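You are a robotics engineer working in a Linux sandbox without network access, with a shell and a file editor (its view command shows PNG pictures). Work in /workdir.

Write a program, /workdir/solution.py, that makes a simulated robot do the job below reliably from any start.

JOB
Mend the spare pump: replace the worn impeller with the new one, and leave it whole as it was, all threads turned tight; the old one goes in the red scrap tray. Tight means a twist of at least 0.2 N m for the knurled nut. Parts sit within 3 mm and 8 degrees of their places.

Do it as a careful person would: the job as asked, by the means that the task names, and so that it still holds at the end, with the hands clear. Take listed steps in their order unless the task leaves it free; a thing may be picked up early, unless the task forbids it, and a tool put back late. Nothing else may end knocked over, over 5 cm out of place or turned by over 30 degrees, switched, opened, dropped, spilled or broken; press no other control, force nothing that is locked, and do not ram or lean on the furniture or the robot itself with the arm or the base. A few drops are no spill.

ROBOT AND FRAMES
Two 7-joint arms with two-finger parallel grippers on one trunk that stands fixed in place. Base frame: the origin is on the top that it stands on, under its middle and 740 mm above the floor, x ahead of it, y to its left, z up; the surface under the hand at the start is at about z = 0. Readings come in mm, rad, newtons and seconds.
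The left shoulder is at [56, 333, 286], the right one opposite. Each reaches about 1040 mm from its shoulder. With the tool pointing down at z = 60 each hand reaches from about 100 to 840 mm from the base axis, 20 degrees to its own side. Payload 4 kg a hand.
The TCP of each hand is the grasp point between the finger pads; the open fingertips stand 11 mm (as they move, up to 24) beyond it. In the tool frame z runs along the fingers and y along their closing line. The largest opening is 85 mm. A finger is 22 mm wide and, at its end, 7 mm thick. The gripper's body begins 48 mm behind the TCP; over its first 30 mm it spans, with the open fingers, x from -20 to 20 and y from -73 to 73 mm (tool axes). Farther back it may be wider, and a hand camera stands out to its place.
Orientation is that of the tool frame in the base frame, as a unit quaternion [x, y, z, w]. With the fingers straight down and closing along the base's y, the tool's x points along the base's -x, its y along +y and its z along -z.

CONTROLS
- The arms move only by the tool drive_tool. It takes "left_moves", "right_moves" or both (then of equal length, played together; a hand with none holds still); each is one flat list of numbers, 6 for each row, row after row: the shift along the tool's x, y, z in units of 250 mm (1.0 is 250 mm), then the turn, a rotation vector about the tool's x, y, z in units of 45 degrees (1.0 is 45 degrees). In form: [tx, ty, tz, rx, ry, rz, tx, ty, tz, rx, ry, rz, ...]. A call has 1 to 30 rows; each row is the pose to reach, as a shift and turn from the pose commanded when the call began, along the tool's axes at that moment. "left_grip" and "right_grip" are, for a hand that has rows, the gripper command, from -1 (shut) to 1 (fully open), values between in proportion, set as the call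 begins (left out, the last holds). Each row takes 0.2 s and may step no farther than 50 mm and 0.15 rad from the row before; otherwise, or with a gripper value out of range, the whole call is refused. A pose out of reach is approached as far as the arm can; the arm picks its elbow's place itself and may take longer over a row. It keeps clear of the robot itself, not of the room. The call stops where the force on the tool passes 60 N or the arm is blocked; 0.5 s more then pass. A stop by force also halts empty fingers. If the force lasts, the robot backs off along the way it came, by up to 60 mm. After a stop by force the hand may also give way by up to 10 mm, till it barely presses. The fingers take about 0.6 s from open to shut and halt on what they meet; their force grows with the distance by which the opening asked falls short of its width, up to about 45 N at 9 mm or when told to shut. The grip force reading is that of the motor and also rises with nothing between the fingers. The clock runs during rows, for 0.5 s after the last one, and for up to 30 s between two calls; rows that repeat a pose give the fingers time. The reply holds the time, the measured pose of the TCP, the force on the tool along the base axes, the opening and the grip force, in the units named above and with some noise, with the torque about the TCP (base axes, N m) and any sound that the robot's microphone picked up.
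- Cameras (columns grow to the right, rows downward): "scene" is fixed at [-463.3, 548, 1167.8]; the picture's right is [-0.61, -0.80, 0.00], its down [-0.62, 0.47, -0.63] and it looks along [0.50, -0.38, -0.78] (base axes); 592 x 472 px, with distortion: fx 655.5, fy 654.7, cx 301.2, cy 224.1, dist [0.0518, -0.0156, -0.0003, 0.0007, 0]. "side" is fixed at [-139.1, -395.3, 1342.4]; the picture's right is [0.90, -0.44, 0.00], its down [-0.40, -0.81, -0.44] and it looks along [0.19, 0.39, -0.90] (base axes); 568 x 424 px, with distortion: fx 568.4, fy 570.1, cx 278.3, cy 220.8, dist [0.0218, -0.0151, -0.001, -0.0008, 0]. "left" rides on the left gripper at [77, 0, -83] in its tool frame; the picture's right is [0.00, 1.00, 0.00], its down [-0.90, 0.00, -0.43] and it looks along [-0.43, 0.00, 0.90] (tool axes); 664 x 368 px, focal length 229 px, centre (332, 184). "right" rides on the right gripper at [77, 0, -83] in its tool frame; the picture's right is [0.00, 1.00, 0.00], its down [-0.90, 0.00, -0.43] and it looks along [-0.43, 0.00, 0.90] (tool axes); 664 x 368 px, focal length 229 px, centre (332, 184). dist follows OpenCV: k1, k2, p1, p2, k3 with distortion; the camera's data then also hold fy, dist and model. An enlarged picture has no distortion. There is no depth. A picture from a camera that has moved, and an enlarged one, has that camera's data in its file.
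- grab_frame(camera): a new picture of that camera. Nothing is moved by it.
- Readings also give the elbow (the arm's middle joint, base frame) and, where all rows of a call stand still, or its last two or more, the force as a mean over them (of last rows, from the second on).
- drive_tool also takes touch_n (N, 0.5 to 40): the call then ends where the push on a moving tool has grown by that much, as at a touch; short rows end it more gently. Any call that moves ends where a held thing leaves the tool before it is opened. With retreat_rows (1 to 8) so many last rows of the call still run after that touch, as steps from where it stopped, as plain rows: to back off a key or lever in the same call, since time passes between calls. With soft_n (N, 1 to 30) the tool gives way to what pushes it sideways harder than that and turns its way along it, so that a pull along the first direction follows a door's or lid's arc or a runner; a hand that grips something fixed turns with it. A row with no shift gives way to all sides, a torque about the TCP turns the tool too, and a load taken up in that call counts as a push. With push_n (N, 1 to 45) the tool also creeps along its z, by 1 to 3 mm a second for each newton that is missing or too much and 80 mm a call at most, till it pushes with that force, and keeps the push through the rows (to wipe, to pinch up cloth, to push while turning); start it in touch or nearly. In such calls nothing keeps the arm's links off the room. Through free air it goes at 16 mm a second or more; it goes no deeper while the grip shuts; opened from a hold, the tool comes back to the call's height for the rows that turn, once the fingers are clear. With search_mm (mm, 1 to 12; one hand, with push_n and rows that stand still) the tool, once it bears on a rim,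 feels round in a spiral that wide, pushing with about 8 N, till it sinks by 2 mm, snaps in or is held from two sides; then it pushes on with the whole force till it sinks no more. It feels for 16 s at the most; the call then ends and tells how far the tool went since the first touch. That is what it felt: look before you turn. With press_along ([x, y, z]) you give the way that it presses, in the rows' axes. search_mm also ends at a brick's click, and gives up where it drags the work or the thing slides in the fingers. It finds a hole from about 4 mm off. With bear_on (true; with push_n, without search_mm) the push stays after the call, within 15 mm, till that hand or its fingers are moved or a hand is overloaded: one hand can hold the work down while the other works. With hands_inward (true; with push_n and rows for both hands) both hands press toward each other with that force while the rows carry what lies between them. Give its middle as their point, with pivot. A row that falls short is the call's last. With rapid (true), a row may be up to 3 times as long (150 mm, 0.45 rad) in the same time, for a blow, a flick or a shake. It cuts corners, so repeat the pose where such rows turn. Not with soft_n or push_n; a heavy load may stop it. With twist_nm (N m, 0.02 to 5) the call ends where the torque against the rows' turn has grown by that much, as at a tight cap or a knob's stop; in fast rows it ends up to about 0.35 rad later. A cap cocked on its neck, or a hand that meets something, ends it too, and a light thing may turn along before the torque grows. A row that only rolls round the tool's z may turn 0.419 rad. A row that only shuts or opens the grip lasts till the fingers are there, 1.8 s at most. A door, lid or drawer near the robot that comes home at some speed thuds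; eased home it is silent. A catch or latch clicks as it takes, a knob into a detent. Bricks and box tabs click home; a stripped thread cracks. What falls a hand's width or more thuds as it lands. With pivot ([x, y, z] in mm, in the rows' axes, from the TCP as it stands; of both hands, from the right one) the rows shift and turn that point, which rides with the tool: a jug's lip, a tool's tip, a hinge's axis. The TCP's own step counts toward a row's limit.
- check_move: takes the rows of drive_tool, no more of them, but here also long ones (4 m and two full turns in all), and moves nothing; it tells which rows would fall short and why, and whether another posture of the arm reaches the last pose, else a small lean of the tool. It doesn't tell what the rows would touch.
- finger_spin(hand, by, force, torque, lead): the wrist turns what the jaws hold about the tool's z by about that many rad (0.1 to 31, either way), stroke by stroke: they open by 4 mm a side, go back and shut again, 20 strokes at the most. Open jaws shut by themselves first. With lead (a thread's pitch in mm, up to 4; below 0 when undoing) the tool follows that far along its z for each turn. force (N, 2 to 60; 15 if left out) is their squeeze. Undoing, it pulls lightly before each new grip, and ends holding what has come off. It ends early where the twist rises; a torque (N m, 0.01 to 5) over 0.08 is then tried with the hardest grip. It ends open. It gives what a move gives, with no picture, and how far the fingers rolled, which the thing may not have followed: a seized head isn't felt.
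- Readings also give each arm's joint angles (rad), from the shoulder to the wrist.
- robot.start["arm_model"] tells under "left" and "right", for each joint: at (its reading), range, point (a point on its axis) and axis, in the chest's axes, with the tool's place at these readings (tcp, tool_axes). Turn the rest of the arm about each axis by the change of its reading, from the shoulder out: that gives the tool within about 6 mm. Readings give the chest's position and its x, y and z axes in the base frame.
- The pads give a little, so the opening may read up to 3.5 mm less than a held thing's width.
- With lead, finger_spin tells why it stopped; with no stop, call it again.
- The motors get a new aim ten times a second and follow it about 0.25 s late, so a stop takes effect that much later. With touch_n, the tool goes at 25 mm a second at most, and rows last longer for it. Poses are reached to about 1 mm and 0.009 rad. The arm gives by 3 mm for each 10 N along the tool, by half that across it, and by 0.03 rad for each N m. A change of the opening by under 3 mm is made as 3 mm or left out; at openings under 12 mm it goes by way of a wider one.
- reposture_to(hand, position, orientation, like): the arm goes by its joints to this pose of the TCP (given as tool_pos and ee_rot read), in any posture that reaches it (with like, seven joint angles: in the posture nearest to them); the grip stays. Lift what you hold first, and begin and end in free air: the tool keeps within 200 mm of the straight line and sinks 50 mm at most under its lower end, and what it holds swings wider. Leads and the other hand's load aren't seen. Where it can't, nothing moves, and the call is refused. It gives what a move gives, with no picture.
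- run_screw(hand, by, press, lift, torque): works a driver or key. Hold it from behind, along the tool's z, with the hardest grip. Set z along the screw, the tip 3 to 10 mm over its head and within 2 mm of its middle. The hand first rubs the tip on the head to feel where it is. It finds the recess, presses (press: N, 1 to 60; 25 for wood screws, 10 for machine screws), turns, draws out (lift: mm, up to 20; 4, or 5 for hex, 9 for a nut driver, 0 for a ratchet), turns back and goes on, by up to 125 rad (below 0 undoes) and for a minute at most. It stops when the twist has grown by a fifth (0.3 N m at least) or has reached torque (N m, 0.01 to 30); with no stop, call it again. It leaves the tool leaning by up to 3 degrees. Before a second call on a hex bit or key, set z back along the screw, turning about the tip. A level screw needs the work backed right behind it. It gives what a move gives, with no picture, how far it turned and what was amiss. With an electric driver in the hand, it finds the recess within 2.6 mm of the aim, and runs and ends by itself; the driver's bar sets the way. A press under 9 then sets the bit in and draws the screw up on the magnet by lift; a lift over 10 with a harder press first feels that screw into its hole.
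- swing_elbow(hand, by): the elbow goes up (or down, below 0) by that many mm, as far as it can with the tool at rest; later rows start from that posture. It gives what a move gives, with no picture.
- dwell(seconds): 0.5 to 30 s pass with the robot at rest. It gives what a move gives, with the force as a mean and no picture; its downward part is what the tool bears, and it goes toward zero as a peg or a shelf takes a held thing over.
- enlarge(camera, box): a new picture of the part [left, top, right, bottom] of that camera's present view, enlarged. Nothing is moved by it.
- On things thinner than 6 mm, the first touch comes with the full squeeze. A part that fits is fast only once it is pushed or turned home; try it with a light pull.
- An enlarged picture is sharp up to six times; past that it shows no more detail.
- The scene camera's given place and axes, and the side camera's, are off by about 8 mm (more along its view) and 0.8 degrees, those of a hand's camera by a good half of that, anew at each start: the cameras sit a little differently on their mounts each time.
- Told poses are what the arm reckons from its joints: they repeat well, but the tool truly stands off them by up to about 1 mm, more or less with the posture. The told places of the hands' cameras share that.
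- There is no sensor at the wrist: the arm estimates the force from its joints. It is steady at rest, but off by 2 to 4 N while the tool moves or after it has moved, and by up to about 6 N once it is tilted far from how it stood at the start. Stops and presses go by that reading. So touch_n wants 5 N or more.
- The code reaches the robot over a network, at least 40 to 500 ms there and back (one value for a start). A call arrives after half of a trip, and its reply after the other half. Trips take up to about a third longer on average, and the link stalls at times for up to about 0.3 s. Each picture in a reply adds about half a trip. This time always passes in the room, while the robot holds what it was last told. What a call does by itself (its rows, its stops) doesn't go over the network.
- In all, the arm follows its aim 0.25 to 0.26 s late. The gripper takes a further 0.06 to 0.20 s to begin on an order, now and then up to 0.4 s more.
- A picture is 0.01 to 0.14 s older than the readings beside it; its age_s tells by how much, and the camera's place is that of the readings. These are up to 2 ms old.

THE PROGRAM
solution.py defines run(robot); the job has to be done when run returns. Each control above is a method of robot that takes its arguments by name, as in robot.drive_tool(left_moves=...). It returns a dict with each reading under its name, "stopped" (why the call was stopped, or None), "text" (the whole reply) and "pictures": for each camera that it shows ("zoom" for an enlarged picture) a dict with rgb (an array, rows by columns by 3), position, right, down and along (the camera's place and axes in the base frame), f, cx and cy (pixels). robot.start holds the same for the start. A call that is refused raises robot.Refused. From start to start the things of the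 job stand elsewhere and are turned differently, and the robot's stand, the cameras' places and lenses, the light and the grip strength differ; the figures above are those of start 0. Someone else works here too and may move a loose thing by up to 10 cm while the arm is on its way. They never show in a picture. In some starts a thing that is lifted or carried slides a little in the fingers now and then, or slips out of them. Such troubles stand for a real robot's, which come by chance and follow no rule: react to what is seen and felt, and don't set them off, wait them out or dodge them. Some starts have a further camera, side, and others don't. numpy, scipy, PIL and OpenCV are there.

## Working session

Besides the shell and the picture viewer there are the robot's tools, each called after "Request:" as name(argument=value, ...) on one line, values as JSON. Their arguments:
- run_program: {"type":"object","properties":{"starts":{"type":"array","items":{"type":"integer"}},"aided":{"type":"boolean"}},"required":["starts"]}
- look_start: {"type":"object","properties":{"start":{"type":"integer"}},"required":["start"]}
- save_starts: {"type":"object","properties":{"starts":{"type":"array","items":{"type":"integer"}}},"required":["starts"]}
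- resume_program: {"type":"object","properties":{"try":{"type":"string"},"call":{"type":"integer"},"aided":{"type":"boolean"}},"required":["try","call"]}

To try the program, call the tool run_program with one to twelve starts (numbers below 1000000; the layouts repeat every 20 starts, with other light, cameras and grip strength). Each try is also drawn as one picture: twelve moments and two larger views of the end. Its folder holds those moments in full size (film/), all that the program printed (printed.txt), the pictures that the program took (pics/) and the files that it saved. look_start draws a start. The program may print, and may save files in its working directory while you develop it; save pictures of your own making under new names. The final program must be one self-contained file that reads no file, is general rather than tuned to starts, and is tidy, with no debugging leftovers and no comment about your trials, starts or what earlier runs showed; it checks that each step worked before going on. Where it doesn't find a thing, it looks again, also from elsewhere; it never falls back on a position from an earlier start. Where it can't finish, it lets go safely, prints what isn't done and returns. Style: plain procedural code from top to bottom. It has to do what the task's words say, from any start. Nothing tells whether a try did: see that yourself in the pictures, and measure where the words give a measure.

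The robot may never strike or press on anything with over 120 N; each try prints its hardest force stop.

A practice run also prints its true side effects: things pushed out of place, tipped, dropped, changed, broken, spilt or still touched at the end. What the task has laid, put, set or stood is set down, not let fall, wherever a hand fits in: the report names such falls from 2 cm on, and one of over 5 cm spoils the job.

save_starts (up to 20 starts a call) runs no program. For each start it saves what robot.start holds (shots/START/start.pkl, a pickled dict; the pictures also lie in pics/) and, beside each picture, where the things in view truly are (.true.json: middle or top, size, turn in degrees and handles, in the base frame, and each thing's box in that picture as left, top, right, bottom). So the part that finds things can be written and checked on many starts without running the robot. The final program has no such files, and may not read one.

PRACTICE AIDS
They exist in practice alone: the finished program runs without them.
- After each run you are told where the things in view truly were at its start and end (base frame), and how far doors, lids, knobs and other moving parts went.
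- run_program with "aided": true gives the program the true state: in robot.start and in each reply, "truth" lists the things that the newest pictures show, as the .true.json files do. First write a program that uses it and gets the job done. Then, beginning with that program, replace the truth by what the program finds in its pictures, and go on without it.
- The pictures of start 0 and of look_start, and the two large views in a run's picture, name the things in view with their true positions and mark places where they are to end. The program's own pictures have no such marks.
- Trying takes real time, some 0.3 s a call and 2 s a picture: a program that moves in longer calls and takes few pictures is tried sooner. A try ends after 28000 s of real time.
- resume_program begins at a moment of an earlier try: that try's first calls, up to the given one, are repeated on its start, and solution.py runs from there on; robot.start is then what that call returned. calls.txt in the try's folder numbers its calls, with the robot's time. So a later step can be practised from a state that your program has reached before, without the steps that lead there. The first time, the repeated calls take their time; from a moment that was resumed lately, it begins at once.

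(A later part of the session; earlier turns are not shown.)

View /workdir/view/scene0.png

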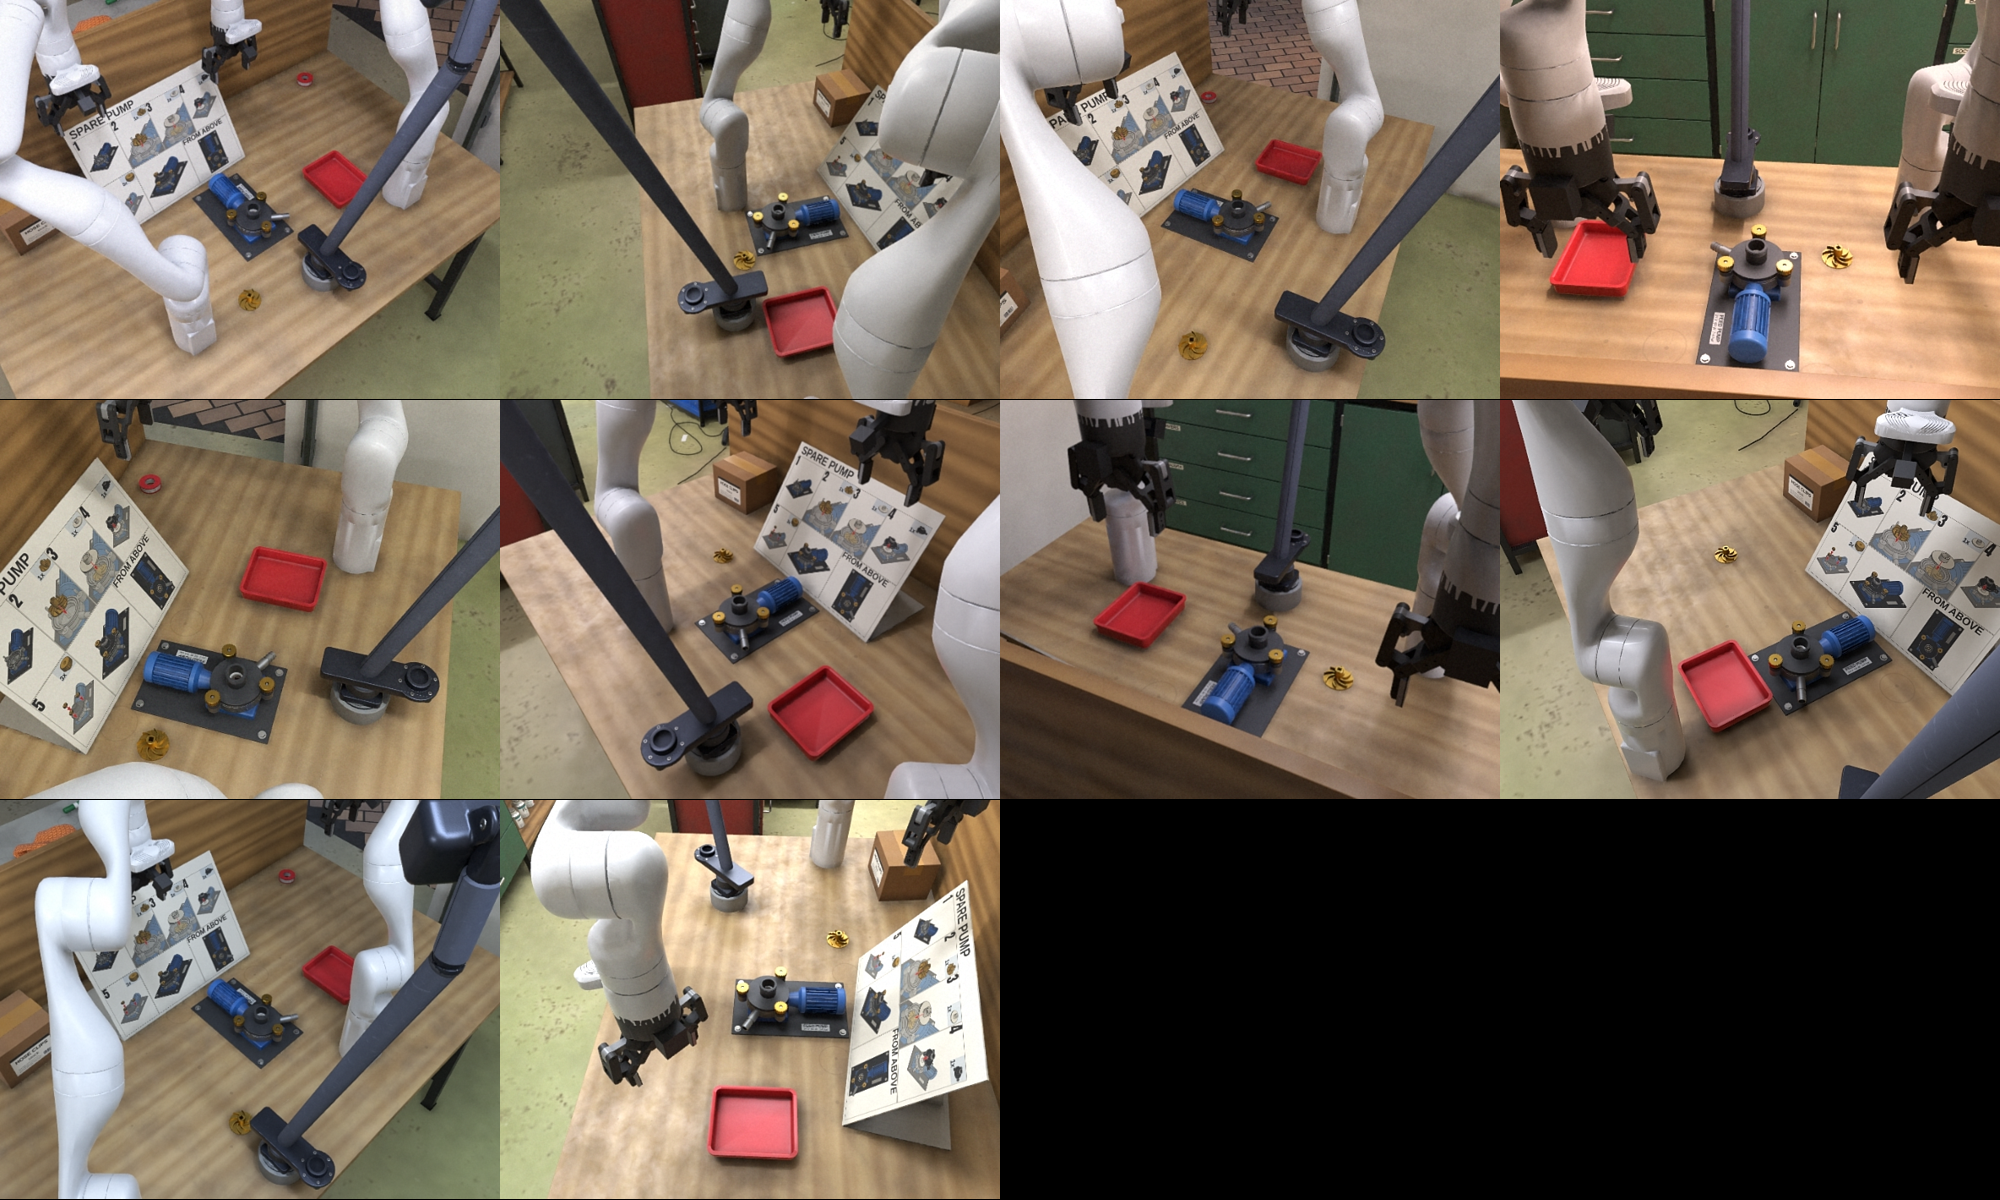

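View /workdir/view/scene1.png

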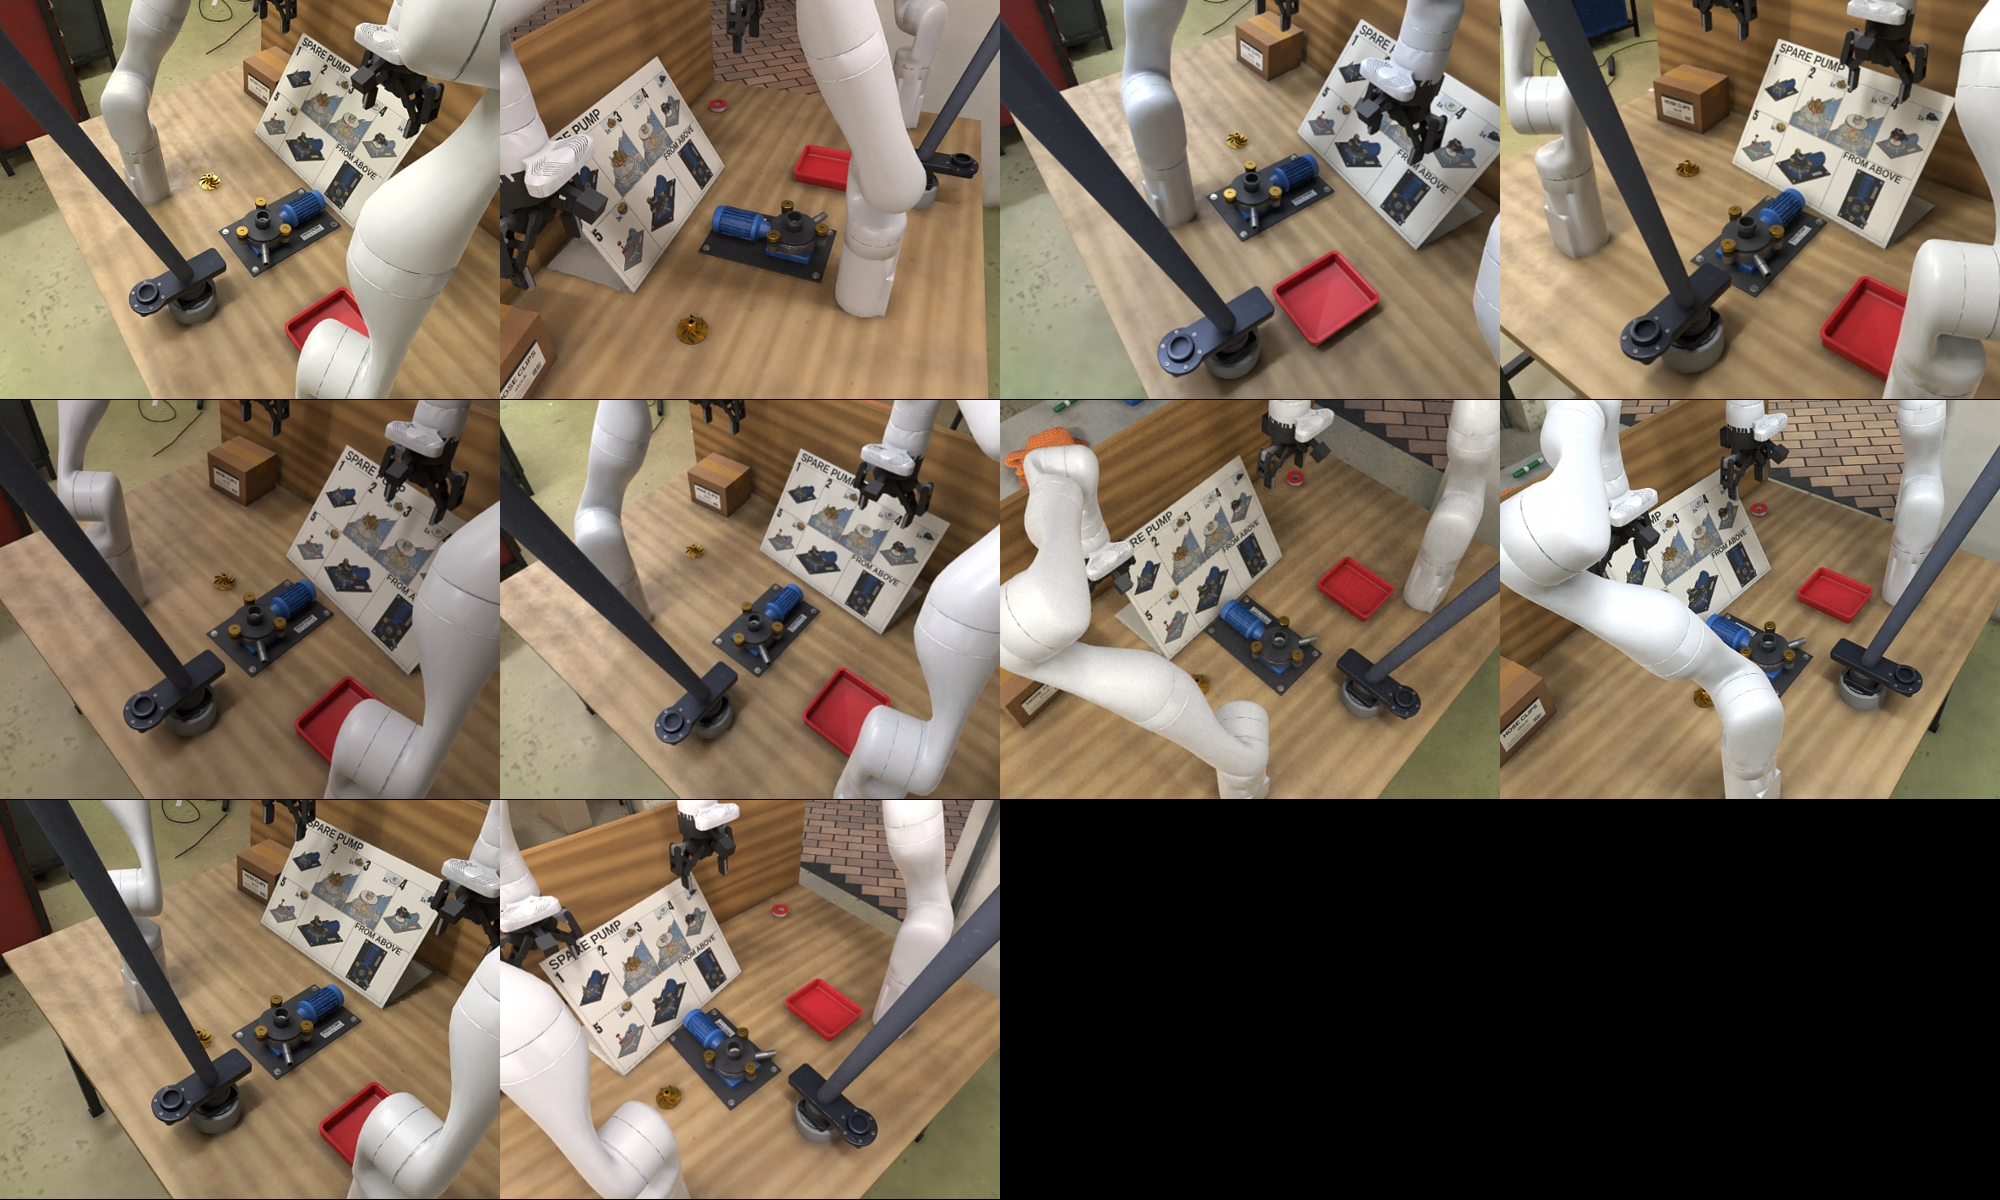

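```bash
cd /workdir; cat > dev/base.py <<'E'
import numpy as np, cv2, pickle
from scipy.spatial.transform import Rotation as Rot

def down(yaw, tilt=0.0):
    """Tool frame with fingers down; yaw 0 has the camera on the robot's side."""
    R0 = np.diag([-1.0, 1.0, -1.0])
    return Rot.from_euler('z', yaw).as_matrix() @ R0 @ Rot.from_euler('y', tilt).as_matrix()

class Arm:
    def __init__(s, robot, hand):
        s.r, s.h = robot, hand
        s.last = robot.start
        s.sync()
    def sync(s):
        s.p = np.array(s.last[s.h + '_tool_pos'], float)
        s.R = Rot.from_quat(s.last[s.h + '_ee_rot']).as_matrix()
    def rows(s, p, R, step=45., ang=0.14):
        d = s.R.T @ (np.array(p, float) - s.p)
        w = Rot.from_matrix(s.R.T @ R).as_rotvec()
        n = int(max(1, np.ceil(np.linalg.norm(d) / step), np.ceil(np.linalg.norm(w) / ang)))
        return [list(np.r_[d * k / n / 250, w * k / n / (np.pi / 4)]) for k in range(1, n + 1)]
    def go(s, p, R=None, grip=None, step=45., **kw):
        R = s.R if R is None else R
        rows = s.rows(p, R, step)
        a = {s.h + '_moves': [float(x) for r in rows for x in r]}
        if grip is not None: a[s.h + '_grip'] = grip
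        s.last = s.r.drive_tool(**a, **kw)
        s.p, s.R = np.array(p, float), R
        if s.last['stopped']: s.sync()
        print('go', np.round(p, 1), '->', s.last[s.h + '_tool_pos'], s.last['stopped'], s.last[s.h+'_ft_force'], s.last[s.h+'_joint angles'])
        return s.last

def keep(name, rep):
    pickle.dump(rep, open(name + '.pkl', 'wb'))
E
cat dev/base.py > solution.py; cat >> solution.py <<'E'

def run(robot):
    print([m for m in dir(robot) if not m.startswith('_')])
    L = Arm(robot, 'left'); R = Arm(robot, 'right')
    R.go([400, -300, 330], down(0))
    r = L.go([400, 138, 300], down(0, 0))
    print(r['text']); print(list(r['pictures']))
    r = L.go([380, 138, 250], down(0, 0))
    keep('leaf', robot.grab_frame(camera='left'))
    for i, b in enumerate([[100,60,332,190],[332,60,564,190],[100,150,332,280],[332,150,564,280]]):
        keep('leaf%d' % i, robot.enlarge(camera='left', box=b))
    L.go([300, 100, 250], down(0, 0))
    L.go([230, 50, 170], down(0, 0))
    keep('p0', robot.grab_frame(camera='left'))
    keep('p0z', robot.enlarge(camera='left', box=[232,40,432,240]))
    L.go([210, 50, 130], down(-np.pi/2, 0))
    keep('p1', robot.grab_frame(camera='left'))
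    keep('p1z', robot.enlarge(camera='left', box=[232,60,432,260]))
    L.go([150, 183, 130], down(-np.pi/2, 0))
    L.go([49, 183, 80], down(-np.pi, 0))
    keep('p2', robot.grab_frame(camera='left'))
    keep('p2z', robot.enlarge(camera='left', box=[282,110,382,210]))
E
```

```text
(no output)
```

Request:
run_program(starts=[0], aided=true)

```text
start 0: the program ran to its end; ended at 19 s after 19 calls; force stops 0; side effects: none; picture: runs/002_start0/film.png
truly, at the start (base frame, mm): new impeller middle [49.0, 183.0, 13.0], turned 33.0 degrees; wear plate middle [210.0, 50.0, 53.0], turned -90.0 degrees; pump cover middle [200.0, 50.0, 66.0], turned -90.0 degrees; knurled nut middle [237.0, 3.0, 63.0], turned -90.0 degrees; knurled nut middle [237.0, 97.0, 63.0], turned -90.0 degrees; knurled nut middle [156.0, 50.0, 63.0], turned -90.0 degrees; red scrap tray top [190.0, -220.0, 4.0], turned -90.0 degrees; leaflet middle [499.0, 138.0, 133.0], turned -86.0 degrees; parts box middle [560.0, 490.0, 58.0], turned -85.0 degrees; scrap tray middle [190.0, -220.0, 15.0], turned -90.0 degrees
truly, at the end (base frame, mm): new impeller middle [49.0, 183.0, 13.0], turned 33.0 degrees; wear plate middle [210.0, 50.0, 53.0], turned -90.0 degrees; pump cover middle [200.0, 50.0, 66.0], turned -90.0 degrees; knurled nut middle [237.0, 3.0, 63.0], turned -90.0 degrees; knurled nut middle [237.0, 97.0, 63.0], turned -90.0 degrees; knurled nut middle [156.0, 50.0, 63.0], turned -90.0 degrees; red scrap tray top [190.0, -220.0, 4.0], turned -90.0 degrees; leaflet middle [499.0, 138.0, 133.0], turned -86.0 degrees; thread tape middle [570.0, -430.0, 8.0], turned -90.0 degrees; scrap tray middle [190.0, -220.0, 15.0], turned -90.0 degrees
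['Refused', 'start']
go [ 400 -300  330] -> [400.2, -299.2, 330.0] None [1.3, -0.6, -0.6] [-0.072, 0.089, -0.175, 1.695, 0.017, 1.361, 3.035]
go [400 138 300] -> [399.4, 138.3, 300.0] None [0.2, 0.5, 0.8] [-0.37, 0.576, -1.429, 1.616, 0.572, 1.454, 2.033]
clock: 4.6
left_tool_pos: [399.4, 138.3, 300.0]
left_ee_rot: [-0.001, 1.0, -0.001, 0.0]
left_ft_force: [0.2, 0.5, 0.8]
left_wrist_torque: [0.06, 0.09, -0.08]
left_grip_width: 85.1
left_gripper_force: 0.0
left_joint angles: [-0.37, 0.576, -1.429, 1.616, 0.572, 1.454, 2.033]
left_elbow: [265.1, 421.0, 642.0]
right_tool_pos: [400.3, -299.1, 330.1]
right_ee_rot: [-0.001, 1.0, -0.001, 0.0]
right_ft_force: [0.9, -0.3, -0.6]
right_wrist_torque: [0.03, -0.04, -0.04]
right_grip_width: 85.1
right_gripper_force: 0.1
right_joint angles: [-0.072, 0.087, -0.176, 1.695, 0.017, 1.361, 3.035]
right_elbow: [95.0, -338.0, 705.1]
left joints allow a turn about the tool's z of: [1.571, -5.585]
chest position: [-0.0, -0.0, 285.5]
chest axes: [[1.0, -0.0001, 0.0], [0.0001, 1.0, 0.0], [0.0, 0.0, 1.0]]
[]
go [380 138 250] -> [379.9, 137.8, 249.2] None [0.3, 1.2, 1.9] [-0.361, 0.592, -1.4, 1.778, 0.606, 1.306, 1.957]
go [300 100 250] -> [299.3, 100.6, 250.3] None [0.9, 0.1, 0.1] [-0.271, 0.48, -1.45, 1.894, 0.511, 1.232, 1.791]
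go [230  50 170] -> [229.9, 50.6, 169.9] None [0.9, 0.8, -0.7] [0.143, 0.532, -1.225, 2.059, 0.611, 0.986, 1.449]
go [210  50 130] -> [210.0, 49.8, 129.7] None [0.4, -0.3, 0.7] [0.171, 0.885, -1.499, 2.147, 0.99, 1.171, 2.548]
go [150 183 130] -> [152.2, 179.2, 130.5] None [-0.8, -0.2, -1.2] [-0.182, 0.578, -1.674, 2.529, 0.798, 0.864, 2.609]
go [ 49 183  80] -> [148.7, 177.6, 129.6] None [1.0, 0.6, 0.5] [-0.194, 0.422, -1.553, 2.527, 0.66, 0.73, 2.892]
```

```bash
cd /workdir; ls -R runs | head -70; cat runs/002_start0/calls.txt
```

```text
runs:
002_start0

runs/002_start0:
calls.txt
film
film.png
leaf.pkl
leaf0.pkl
leaf1.pkl
leaf2.pkl
leaf3.pkl
p0.pkl
p0z.pkl
p1.pkl
p1z.pkl
p2.pkl
p2z.pkl
pics
printed.txt
solution.py

runs/002_start0/film:
00_0s.png
01_0s.png
02_6s.png
03_6s.png
04_6s.png
05_6s.png
06_14s.png
07_14s.png
08_14s.png
09_14s.png
10_19s.png
11_19s.png

runs/002_start0/pics:
000_left.json
000_left.png
000_right.json
000_right.png
000_scene.json
000_scene.png
000_side.json
000_side.png
005_left.json
005_left.png
006_zoom.json
006_zoom.png
007_zoom.json
007_zoom.png
008_zoom.json
008_zoom.png
009_zoom.json
009_zoom.png
012_left.json
012_left.png
013_zoom.json
013_zoom.png
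016_left.json
016_left.png
017_zoom.json
017_zoom.png
020_left.json
020_left.png
021_zoom.json
021_zoom.png
1 2.6 s drive_tool
2 4.6 s drive_tool
3 5.8 s drive_tool
4 6.0 s grab_frame
5 6.3 s enlarge
6 6.7 s enlarge
7 7.0 s enlarge
8 7.4 s enlarge
9 8.7 s drive_tool
10 10.0 s drive_tool
11 10.2 s grab_frame
12 10.6 s enlarge
13 13.8 s drive_tool
14 14.1 s grab_frame
15 14.4 s enlarge
16 16.6 s drive_tool
17 17.9 s drive_tool
18 18.2 s grab_frame
19 18.6 s enlarge
```

View /workdir/runs/002_start0/film.png

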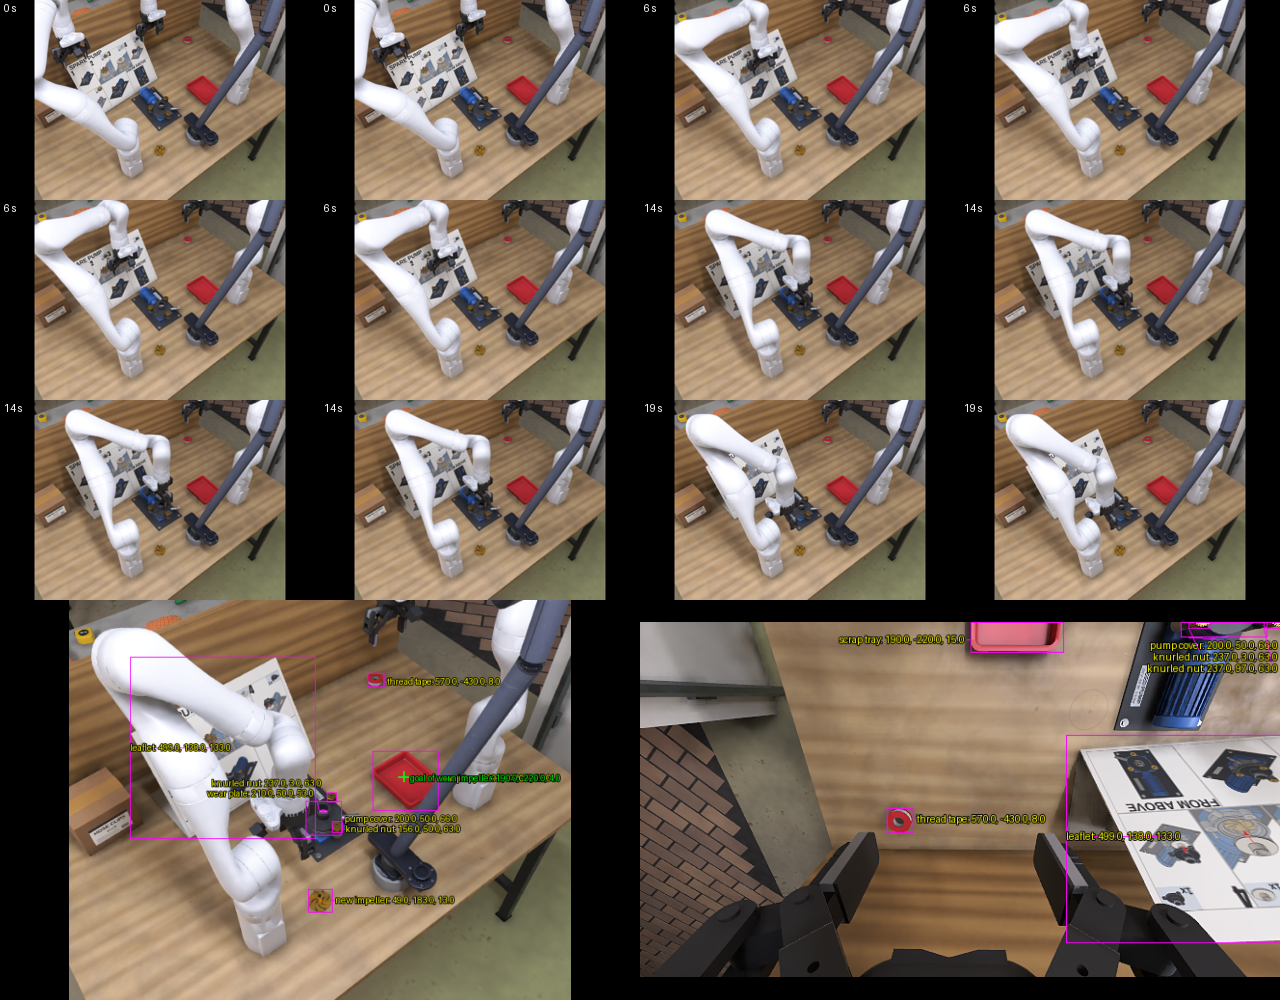

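```bash
cd /workdir; python3 -c "
from PIL import Image
d='runs/002_start0/pics/'
ims=[Image.open(d+f'00{i}_zoom.png') for i in (6,7,8,9)]
print([i.size for i in ims])
w,h=ims[0].size
W=Image.new('RGB',(2*w,2*h))
for j,im in enumerate(ims): W.paste(im,((j%2)*w,(j//2)*h))
W.rotate(180).save('view/leaf.png')
"; cat runs/002_start0/pics/013_zoom.json
```

```text
[(664, 368), (664, 368), (664, 368), (664, 368)]
{"position": [154.5, 50.6, 253.9], "right": [-0.0012, 1.0, 0.0012], "down": [0.9029, 0.0006, 0.4299], "along": [0.4299, 0.0015, -0.9029], "f": 421.6, "cx": 332.0, "cy": 265.0, "age_s": 0.092}
```

View /workdir/view/leaf.png

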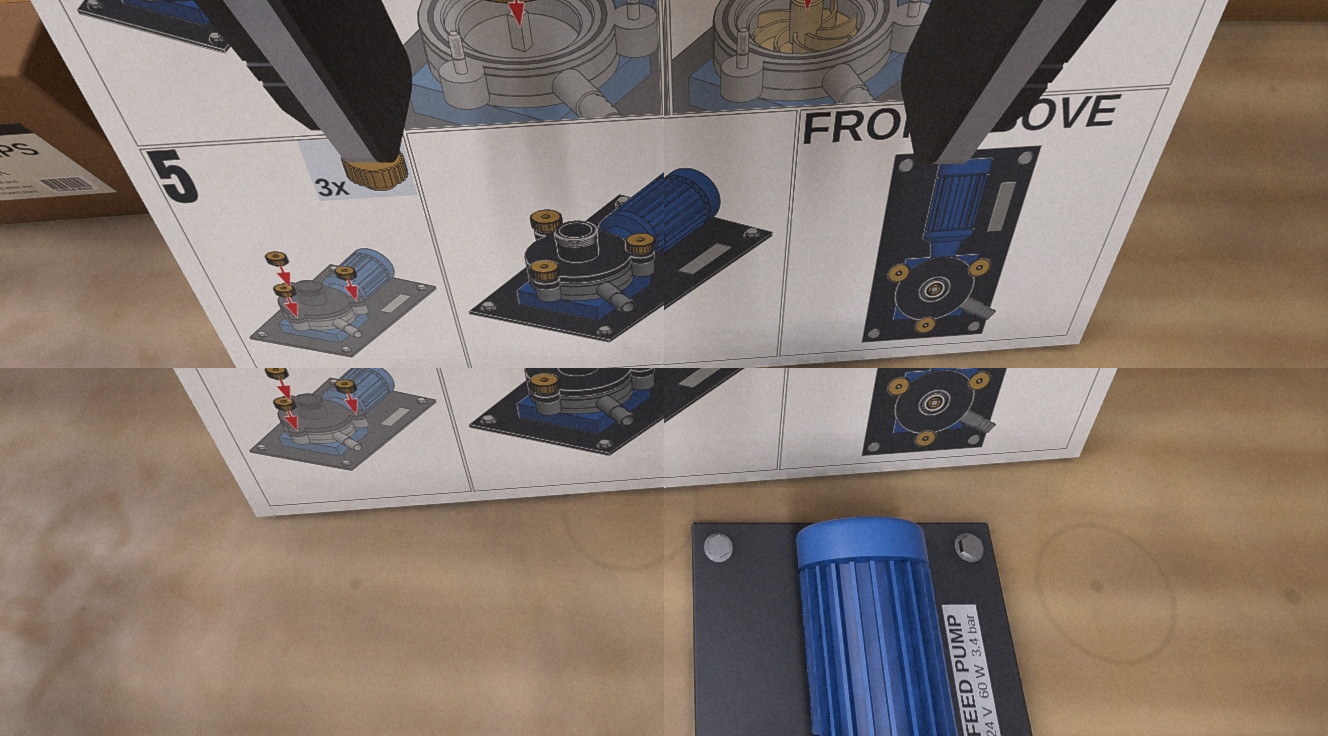

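View /workdir/runs/002_start0/pics/013_zoom.png

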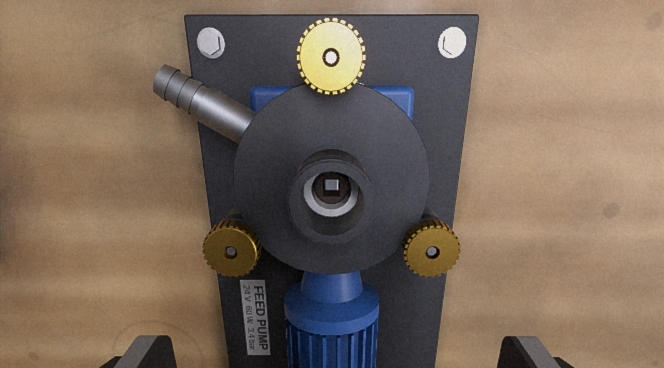

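View /workdir/runs/002_start0/pics/017_zoom.png

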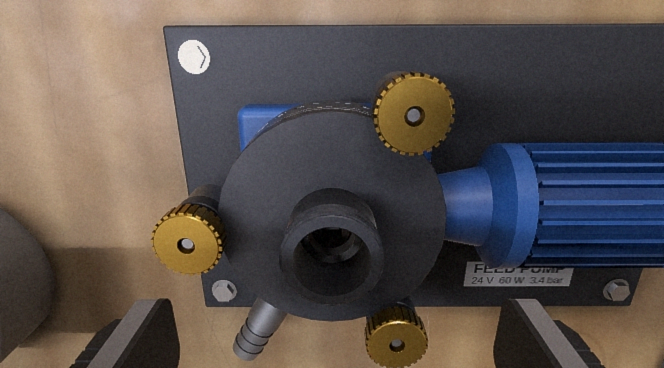

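View /workdir/runs/002_start0/pics/016_left.png

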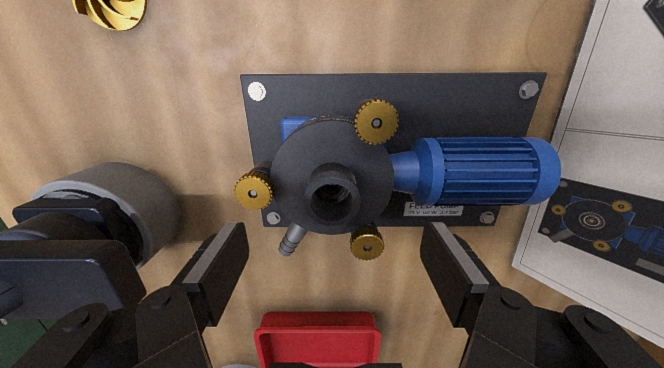

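```bash
cd /workdir; cat dev/base.py > solution.py; cat >> solution.py <<'E'

def zoom_at(robot, cam, rep, P, half, name):
    c = rep['pictures'][cam]
    d = np.array(P, float) - c['position']
    z = d @ c['along']; u = c['cx'] + c['f'] * (d @ c['right']) / z; v = c['cy'] + c['f'] * (d @ c['down']) / z
    H, W = c['rgb'].shape[:2]
    hw = half; hh = half * H / W
    r = robot.enlarge(camera=cam, box=[int(max(0,u - hw)), int(max(0,v - hh)), int(min(W,u + hw)), int(min(H,v + hh))])
    keep(name, r)

def run(robot):
    L = Arm(robot, 'left'); R = Arm(robot, 'right')
    L.go([450, 200, 340], down(0, 0))
    L.go([450, 138, 330], down(0, 0))
    r = robot.grab_frame(camera='left')
    for i, P in enumerate([[530,230,180],[530,138,180],[530,50,180]]):
        zoom_at(robot, 'left', r, P, 75, 'l%d' % i)
    r = robot.grab_frame(camera='scene')
    zoom_at(robot, 'scene', r, [49,183,13], 50, 'imp')
    zoom_at(robot, 'scene', r, [210,50,40], 50, 'pump')
    print(robot.check_move(right_moves=[float(x) for x in R.rows([49,183,60], down(0), 4000, 10)[0]])['text'])
    print(robot.check_move(right_moves=[float(x) for x in R.rows([49,183,20], down(np.pi*0.99), 4000, 10)[0]]))
    print(robot.check_move(right_moves=[float(x) for x in R.rows([49,183,20], down(-np.pi/2), 4000, 10)[0]])['text'])
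    print(robot.check_move(right_moves=[float(x) for x in R.rows([49,183,20], down(np.pi/2), 4000, 10)[0]])['text'])
    print(robot.check_move(left_moves=[float(x) for x in L.rows([49,183,20], down(-np.pi/2), 4000, 10)[0]])['text'])
E
sed -i 's/R = Arm(robot, .right.)$/R = Arm(robot, "right"); R.go([400,-300,330], down(0))/' solution.py
```

```text
(no output)
```

Request:
run_program(starts=[0], aided=true)

```text
start 0: the program ran to its end; ended at 9 s after 15 calls; force stops 0; side effects: none; picture: runs/003_start0/film.png
truly, at the start (base frame, mm): new impeller middle [49.0, 183.0, 13.0], turned 33.0 degrees; wear plate middle [210.0, 50.0, 53.0], turned -90.0 degrees; pump cover middle [200.0, 50.0, 66.0], turned -90.0 degrees; knurled nut middle [237.0, 3.0, 63.0], turned -90.0 degrees; knurled nut middle [237.0, 97.0, 63.0], turned -90.0 degrees; knurled nut middle [156.0, 50.0, 63.0], turned -90.0 degrees; red scrap tray top [190.0, -220.0, 4.0], turned -90.0 degrees; leaflet middle [499.0, 138.0, 133.0], turned -86.0 degrees; parts box middle [560.0, 490.0, 58.0], turned -85.0 degrees; scrap tray middle [190.0, -220.0, 15.0], turned -90.0 degrees
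truly, at the end (base frame, mm): new impeller middle [49.0, 183.0, 13.0], turned 33.0 degrees; wear plate middle [210.0, 50.0, 53.0], turned -90.0 degrees; pump cover middle [200.0, 50.0, 66.0], turned -90.0 degrees; knurled nut middle [237.0, 3.0, 63.0], turned -90.0 degrees; knurled nut middle [237.0, 97.0, 63.0], turned -90.0 degrees; knurled nut middle [156.0, 50.0, 63.0], turned -90.0 degrees; worn impeller middle [210.0, 50.0, 45.0], turned -90.0 degrees; red scrap tray top [190.0, -220.0, 4.0], turned -90.0 degrees; leaflet middle [499.0, 138.0, 133.0], turned -86.0 degrees; thread tape middle [570.0, -430.0, 8.0], turned -90.0 degrees; scrap tray middle [190.0, -220.0, 15.0], turned -90.0 degrees
330] -> [449.6, 137.9, 329.3] None [0.6, 1.5, 0.7] [-0.283, 0.641, -1.375, 1.396, 0.625, 1.6, 2.11]
every row is in reach
{'stopped': None, 'text': 'right hand would fall short: row 1 (row 1: joint 6, 7 at its end (1 is at the shoulder); short by 119.0 mm and 0.541 rad; another posture of the arm reaches the last pose)', 'right hand would fall short': 'row 1 (row 1: joint 6, 7 at its end (1 is at the shoulder); short by 119.0 mm and 0.541 rad; another posture of the arm reaches the last pose)', 'truth': [{'name': 'new impeller', 'centre': [49.0, 183.0, 13.0], 'size': [54.0, 54.0, 26.0], 'yaw': 33.0, 'tilt': 0, 'foot_top_z': [0.0, 26.0]}, {'name': 'wear plate', 'centre': [210.0, 50.0, 53.0], 'size': [68.0, 68.0, 18.0], 'yaw': -90.0, 'tilt': 0, 'foot_top_z': [44.0, 62.0]}, {'name': 'pump cover', 'centre': [200.0, 50.0, 66.0], 'size': [117.0, 112.0, 36.0], 'yaw': -90.0, 'tilt': 0, 'foot_top_z': [48.0, 84.0]}, {'name': 'knurled nut', 'centre': [237.0, 3.0, 63.0], 'size': [26.0, 26.0, 15.0], 'yaw': -90.0, 'tilt': 0, 'foot_top_z': [56.0, 71.0]}, {'name': 'knurled nut', 'centre':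 [237.0, 97.0, 63.0], 'size': [26.0, 26.0, 15.0], 'yaw': -90.0, 'tilt': 0, 'foot_top_z': [56.0, 71.0]}, {'name': 'knurled nut', 'centre': [156.0, 50.0, 63.0], 'size': [26.0, 26.0, 15.0], 'yaw': -90.0, 'tilt': 0, 'foot_top_z': [56.0, 71.0]}, {'name': 'worn impeller', 'centre': [210.0, 50.0, 45.0], 'size': [54.0, 54.0, 26.0], 'yaw': -90.0, 'tilt': 0, 'foot_top_z': [32.0, 58.0]}, {'name': 'red scrap tray', 'top': [190.0, -220.0, 4.0], 'size': [104.0, 134.0], 'yaw': -90.0}, {'name': 'leaflet', 'centre': [499.0, 138.0, 133.0], 'size': [420.0, 193.0, 265.0], 'yaw': -86.0, 'tilt': 0, 'foot_top_z': [0.0, 265.0]}, {'name': 'thread tape', 'centre': [570.0, -430.0, 8.0], 'size': [52.0, 49.0, 16.0], 'yaw': -90.0, 'tilt': 0, 'foot_top_z': [0.0, 16.0]}, {'name': 'scrap tray', 'centre': [190.0, -220.0, 15.0], 'size': [120.0, 150.0, 30.0], 'yaw': -90.0, 'tilt': 0, 'foot_top_z': [0.0, 30.0]}], 'pictures': {}}
right hand would fall short: row 1 (row 1: the arm would meet the robot's body; short by 4.0 mm and 0.017 rad; no clear posture reaches the last pose from here; it does with the tool turned by [0.192, 0.192, 0.0] rad about the base axes)
every row is in reach
left hand would fall short: row 1 (row 1: joint 4 at its end (1 is at the shoulder); short by 147.0 mm and 0.454 rad; no clear posture reaches the last pose from here; it does with the tool turned by [0.367, 0.367, 0.0] rad about the base axes)
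```

```bash
cd /workdir; ls runs/003_start0/pics/*zoom.png; python3 -c "
from PIL import Image
import glob
fs=sorted(glob.glob('runs/003_start0/pics/*zoom.png'))
ims=[Image.open(f) for f in fs]
print([i.size for i in ims])
W=Image.new('RGB',(2000,850))
for j,im in enumerate(ims[:3]): W.paste(im.rotate(180),(j*664,0))
for j,im in enumerate(ims[3:]): W.paste(im,(j*664,370))
W.save('view/leaf.png')
"
```

```text
runs/003_start0/pics/006_zoom.png
runs/003_start0/pics/007_zoom.png
runs/003_start0/pics/008_zoom.png
runs/003_start0/pics/010_zoom.png
runs/003_start0/pics/011_zoom.png
[(664, 368), (664, 368), (664, 368), (592, 476), (592, 476)]
```

View /workdir/view/leaf.png

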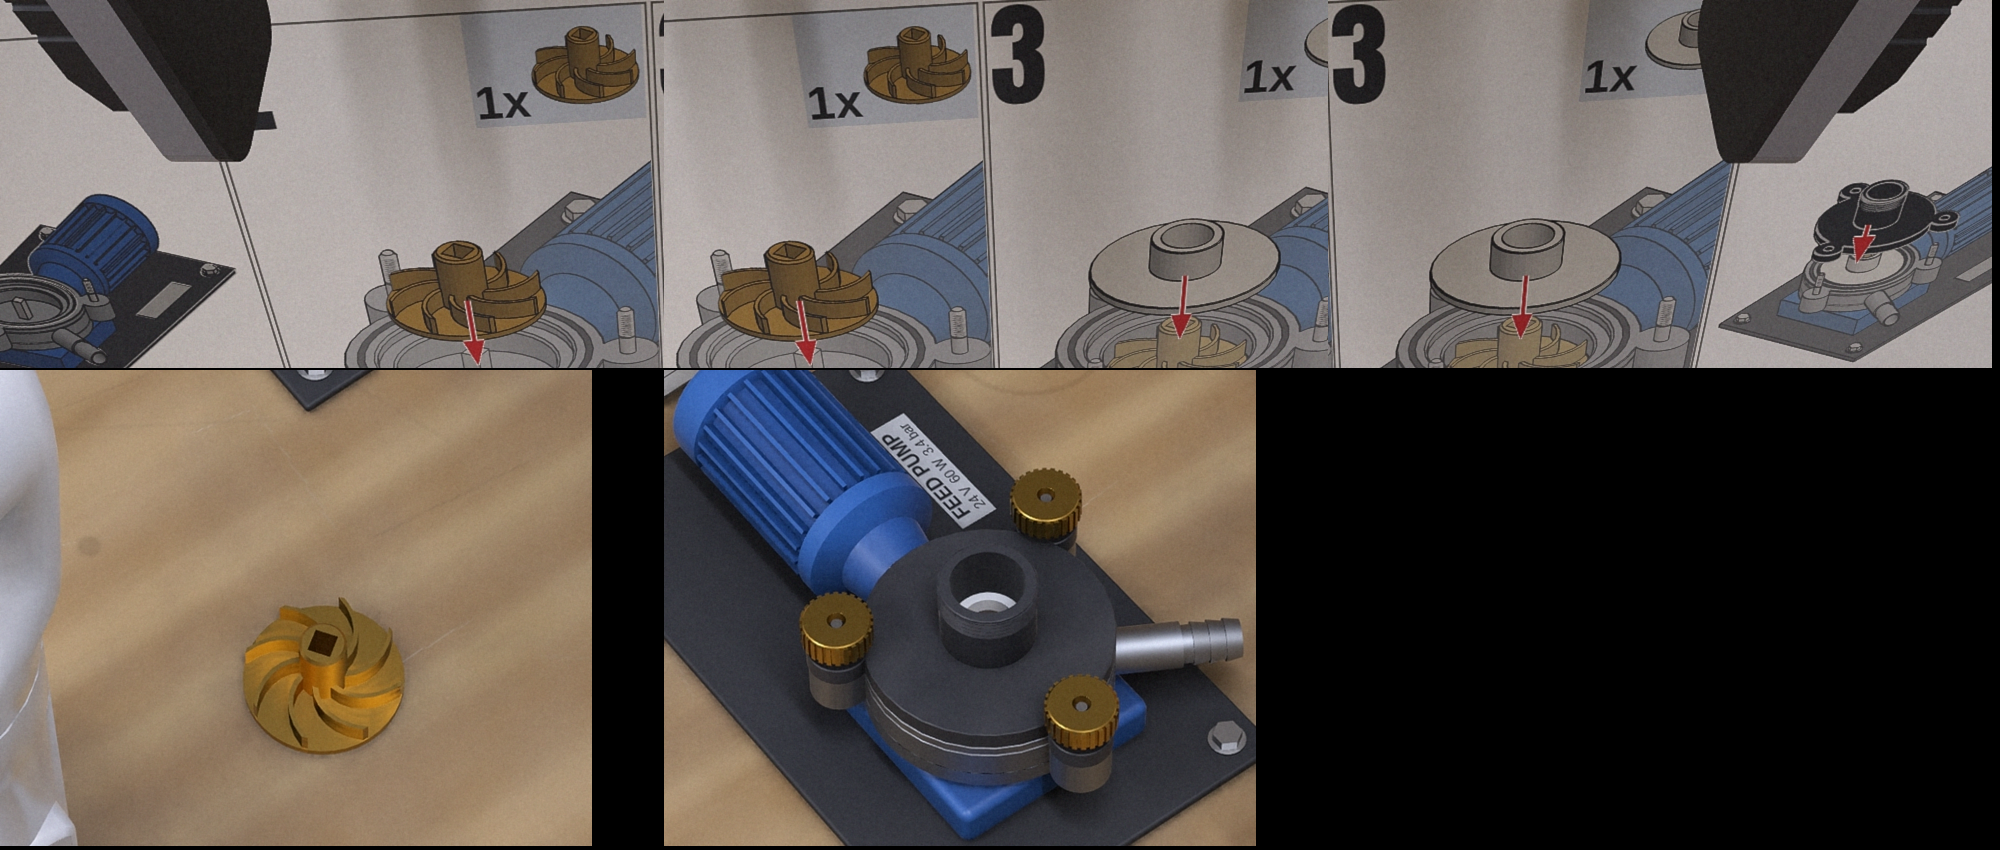

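```bash
cd /workdir; cat > dev/base.py <<'E'
import numpy as np, cv2, pickle
from scipy.spatial.transform import Rotation as Rot

def down(yaw, tilt=0.0):
    """Tool frame with fingers down; yaw 0 has the camera on the robot's side."""
    R0 = np.diag([-1.0, 1.0, -1.0])
    return Rot.from_euler('z', yaw).as_matrix() @ R0 @ Rot.from_euler('y', tilt).as_matrix()

def G(w): return float(np.clip(w / 42.5 - 1, -1, 1))

class Arm:
    def __init__(s, robot, hand):
        s.r, s.h = robot, hand
        s.last = robot.start
        s.sync()
    def sync(s):
        s.p = np.array(s.last[s.h + '_tool_pos'], float)
        s.R = Rot.from_quat(s.last[s.h + '_ee_rot']).as_matrix()
    def yaw(s):
        R = Rot.from_quat(s.last[s.h + '_ee_rot']).as_matrix()
        return np.arctan2(-R[1,0], -R[0,0])
    def rows(s, p, R, step=45., ang=0.14):
        d = s.R.T @ (np.array(p, float) - s.p)
        w = Rot.from_matrix(s.R.T @ R).as_rotvec()
        n = int(max(1, np.ceil(np.linalg.norm(d) / step), np.ceil(np.linalg.norm(w) / ang)))
        return [list(np.r_[d * k / n / 250, w * k / n / (np.pi / 4)]) for k in range(1, n + 1)]
    def say(s, tag):
        l, h = s.last, s.h
        print(tag, 't', l['clock'], l[h + '_tool_pos'], 'yaw %.1f' % np.degrees(s.yaw()), 'stop', l['stopped'], 'F', l[h+'_ft_force'], 'T', l[h+'_wrist_torque'], 'w', l[h+'_grip_width'], l[h+'_gripper_force'], 'j7', l[h+'_joint angles'][6],
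              {k: v for k, v in l.items() if not k.startswith(('left_', 'right_', 'chest', 'left joints', 'right joints')) and k not in ('text', 'truth', 'pictures', 'clock', 'stopped')} or '')
    def go(s, p=None, R=None, grip=None, step=45., hold=0, **kw):
        R = s.R if R is None else R
        p = s.p if p is None else p
        rows = s.rows(p, R, step)
        rows += [rows[-1]] * hold
        a = {s.h + '_moves': [float(x) for r in rows for x in r]}
        if grip is not None: a[s.h + '_grip'] = G(grip)
        s.last = s.r.drive_tool(**a, **kw)
        s.p, s.R = np.array(p, float), R
        if s.last['stopped'] or kw: s.sync()
        s.say('go %s' % np.round(p, 1))
        return s.last
    def spin(s, **kw):
        s.last = s.r.finger_spin(hand=s.h, **kw)
        s.sync(); s.say('spin %s' % kw)
        return s.last
    def zoom(s, P, half, name):
        cp = s.p + s.R @ [77, 0, -83]
        ax = s.R @ np.array([[0,1,0],[-0.9015,0,-0.4328],[-0.4328,0,0.9015]]).T
        d = ax.T @ (np.array(P, float) - cp)
        u = 332 + 229.1 * d[0] / d[2]; v = 184 + 229.1 * d[1] / d[2]
        hh = half; hw = half * 664 / 368
        u = np.clip(u, hw, 664 - hw); v = np.clip(v, hh, 368 - hh)
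        r = s.r.enlarge(camera=s.h, box=[int(u - hw), int(v - hh), int(u + hw), int(v + hh)])
        keep(name, r)
        return r

def keep(name, rep):
    pickle.dump(rep, open(name + '.pkl', 'wb'))
def tell(rep, *names):
    for t in rep.get('truth', []):
        if any(n in t['name'] for n in names): print('   TRUTH', t['name'], t.get('centre'), t['yaw'], t.get('tilt'), t.get('foot_top_z'))
E
cat dev/base.py > solution.py; cat >> solution.py <<'E'

def run(robot):
    L = Arm(robot, 'left'); R = Arm(robot, 'right')
    R.go([400, -400, 330], down(0))
    L.go([330, 250, 300], down(0), grip=0)
    L.go([330, 250, 40], down(0))
    L.go([330, 250, 15], down(0), touch_n=6, step=2)
    L.last = robot.dwell(seconds=0.5); L.say('dwell')
    L.go([330, 250, 150], down(0), grip=40)
    L.go([237, 96.8, 150], down(0))
    L.zoom([237, 96.8, 71], 45, 'a')
    L.go([237, 96.8, 85], down(0))
    L.zoom([237, 96.8, 71], 45, 'b')
    r = L.spin(by=-6.28, lead=-1.0, force=40, torque=1.0)
    print(r['text'])
    tell(L.zoom([237, 96.8, 71], 45, 'c'), 'nut')
E
```

```text
(no output)
```

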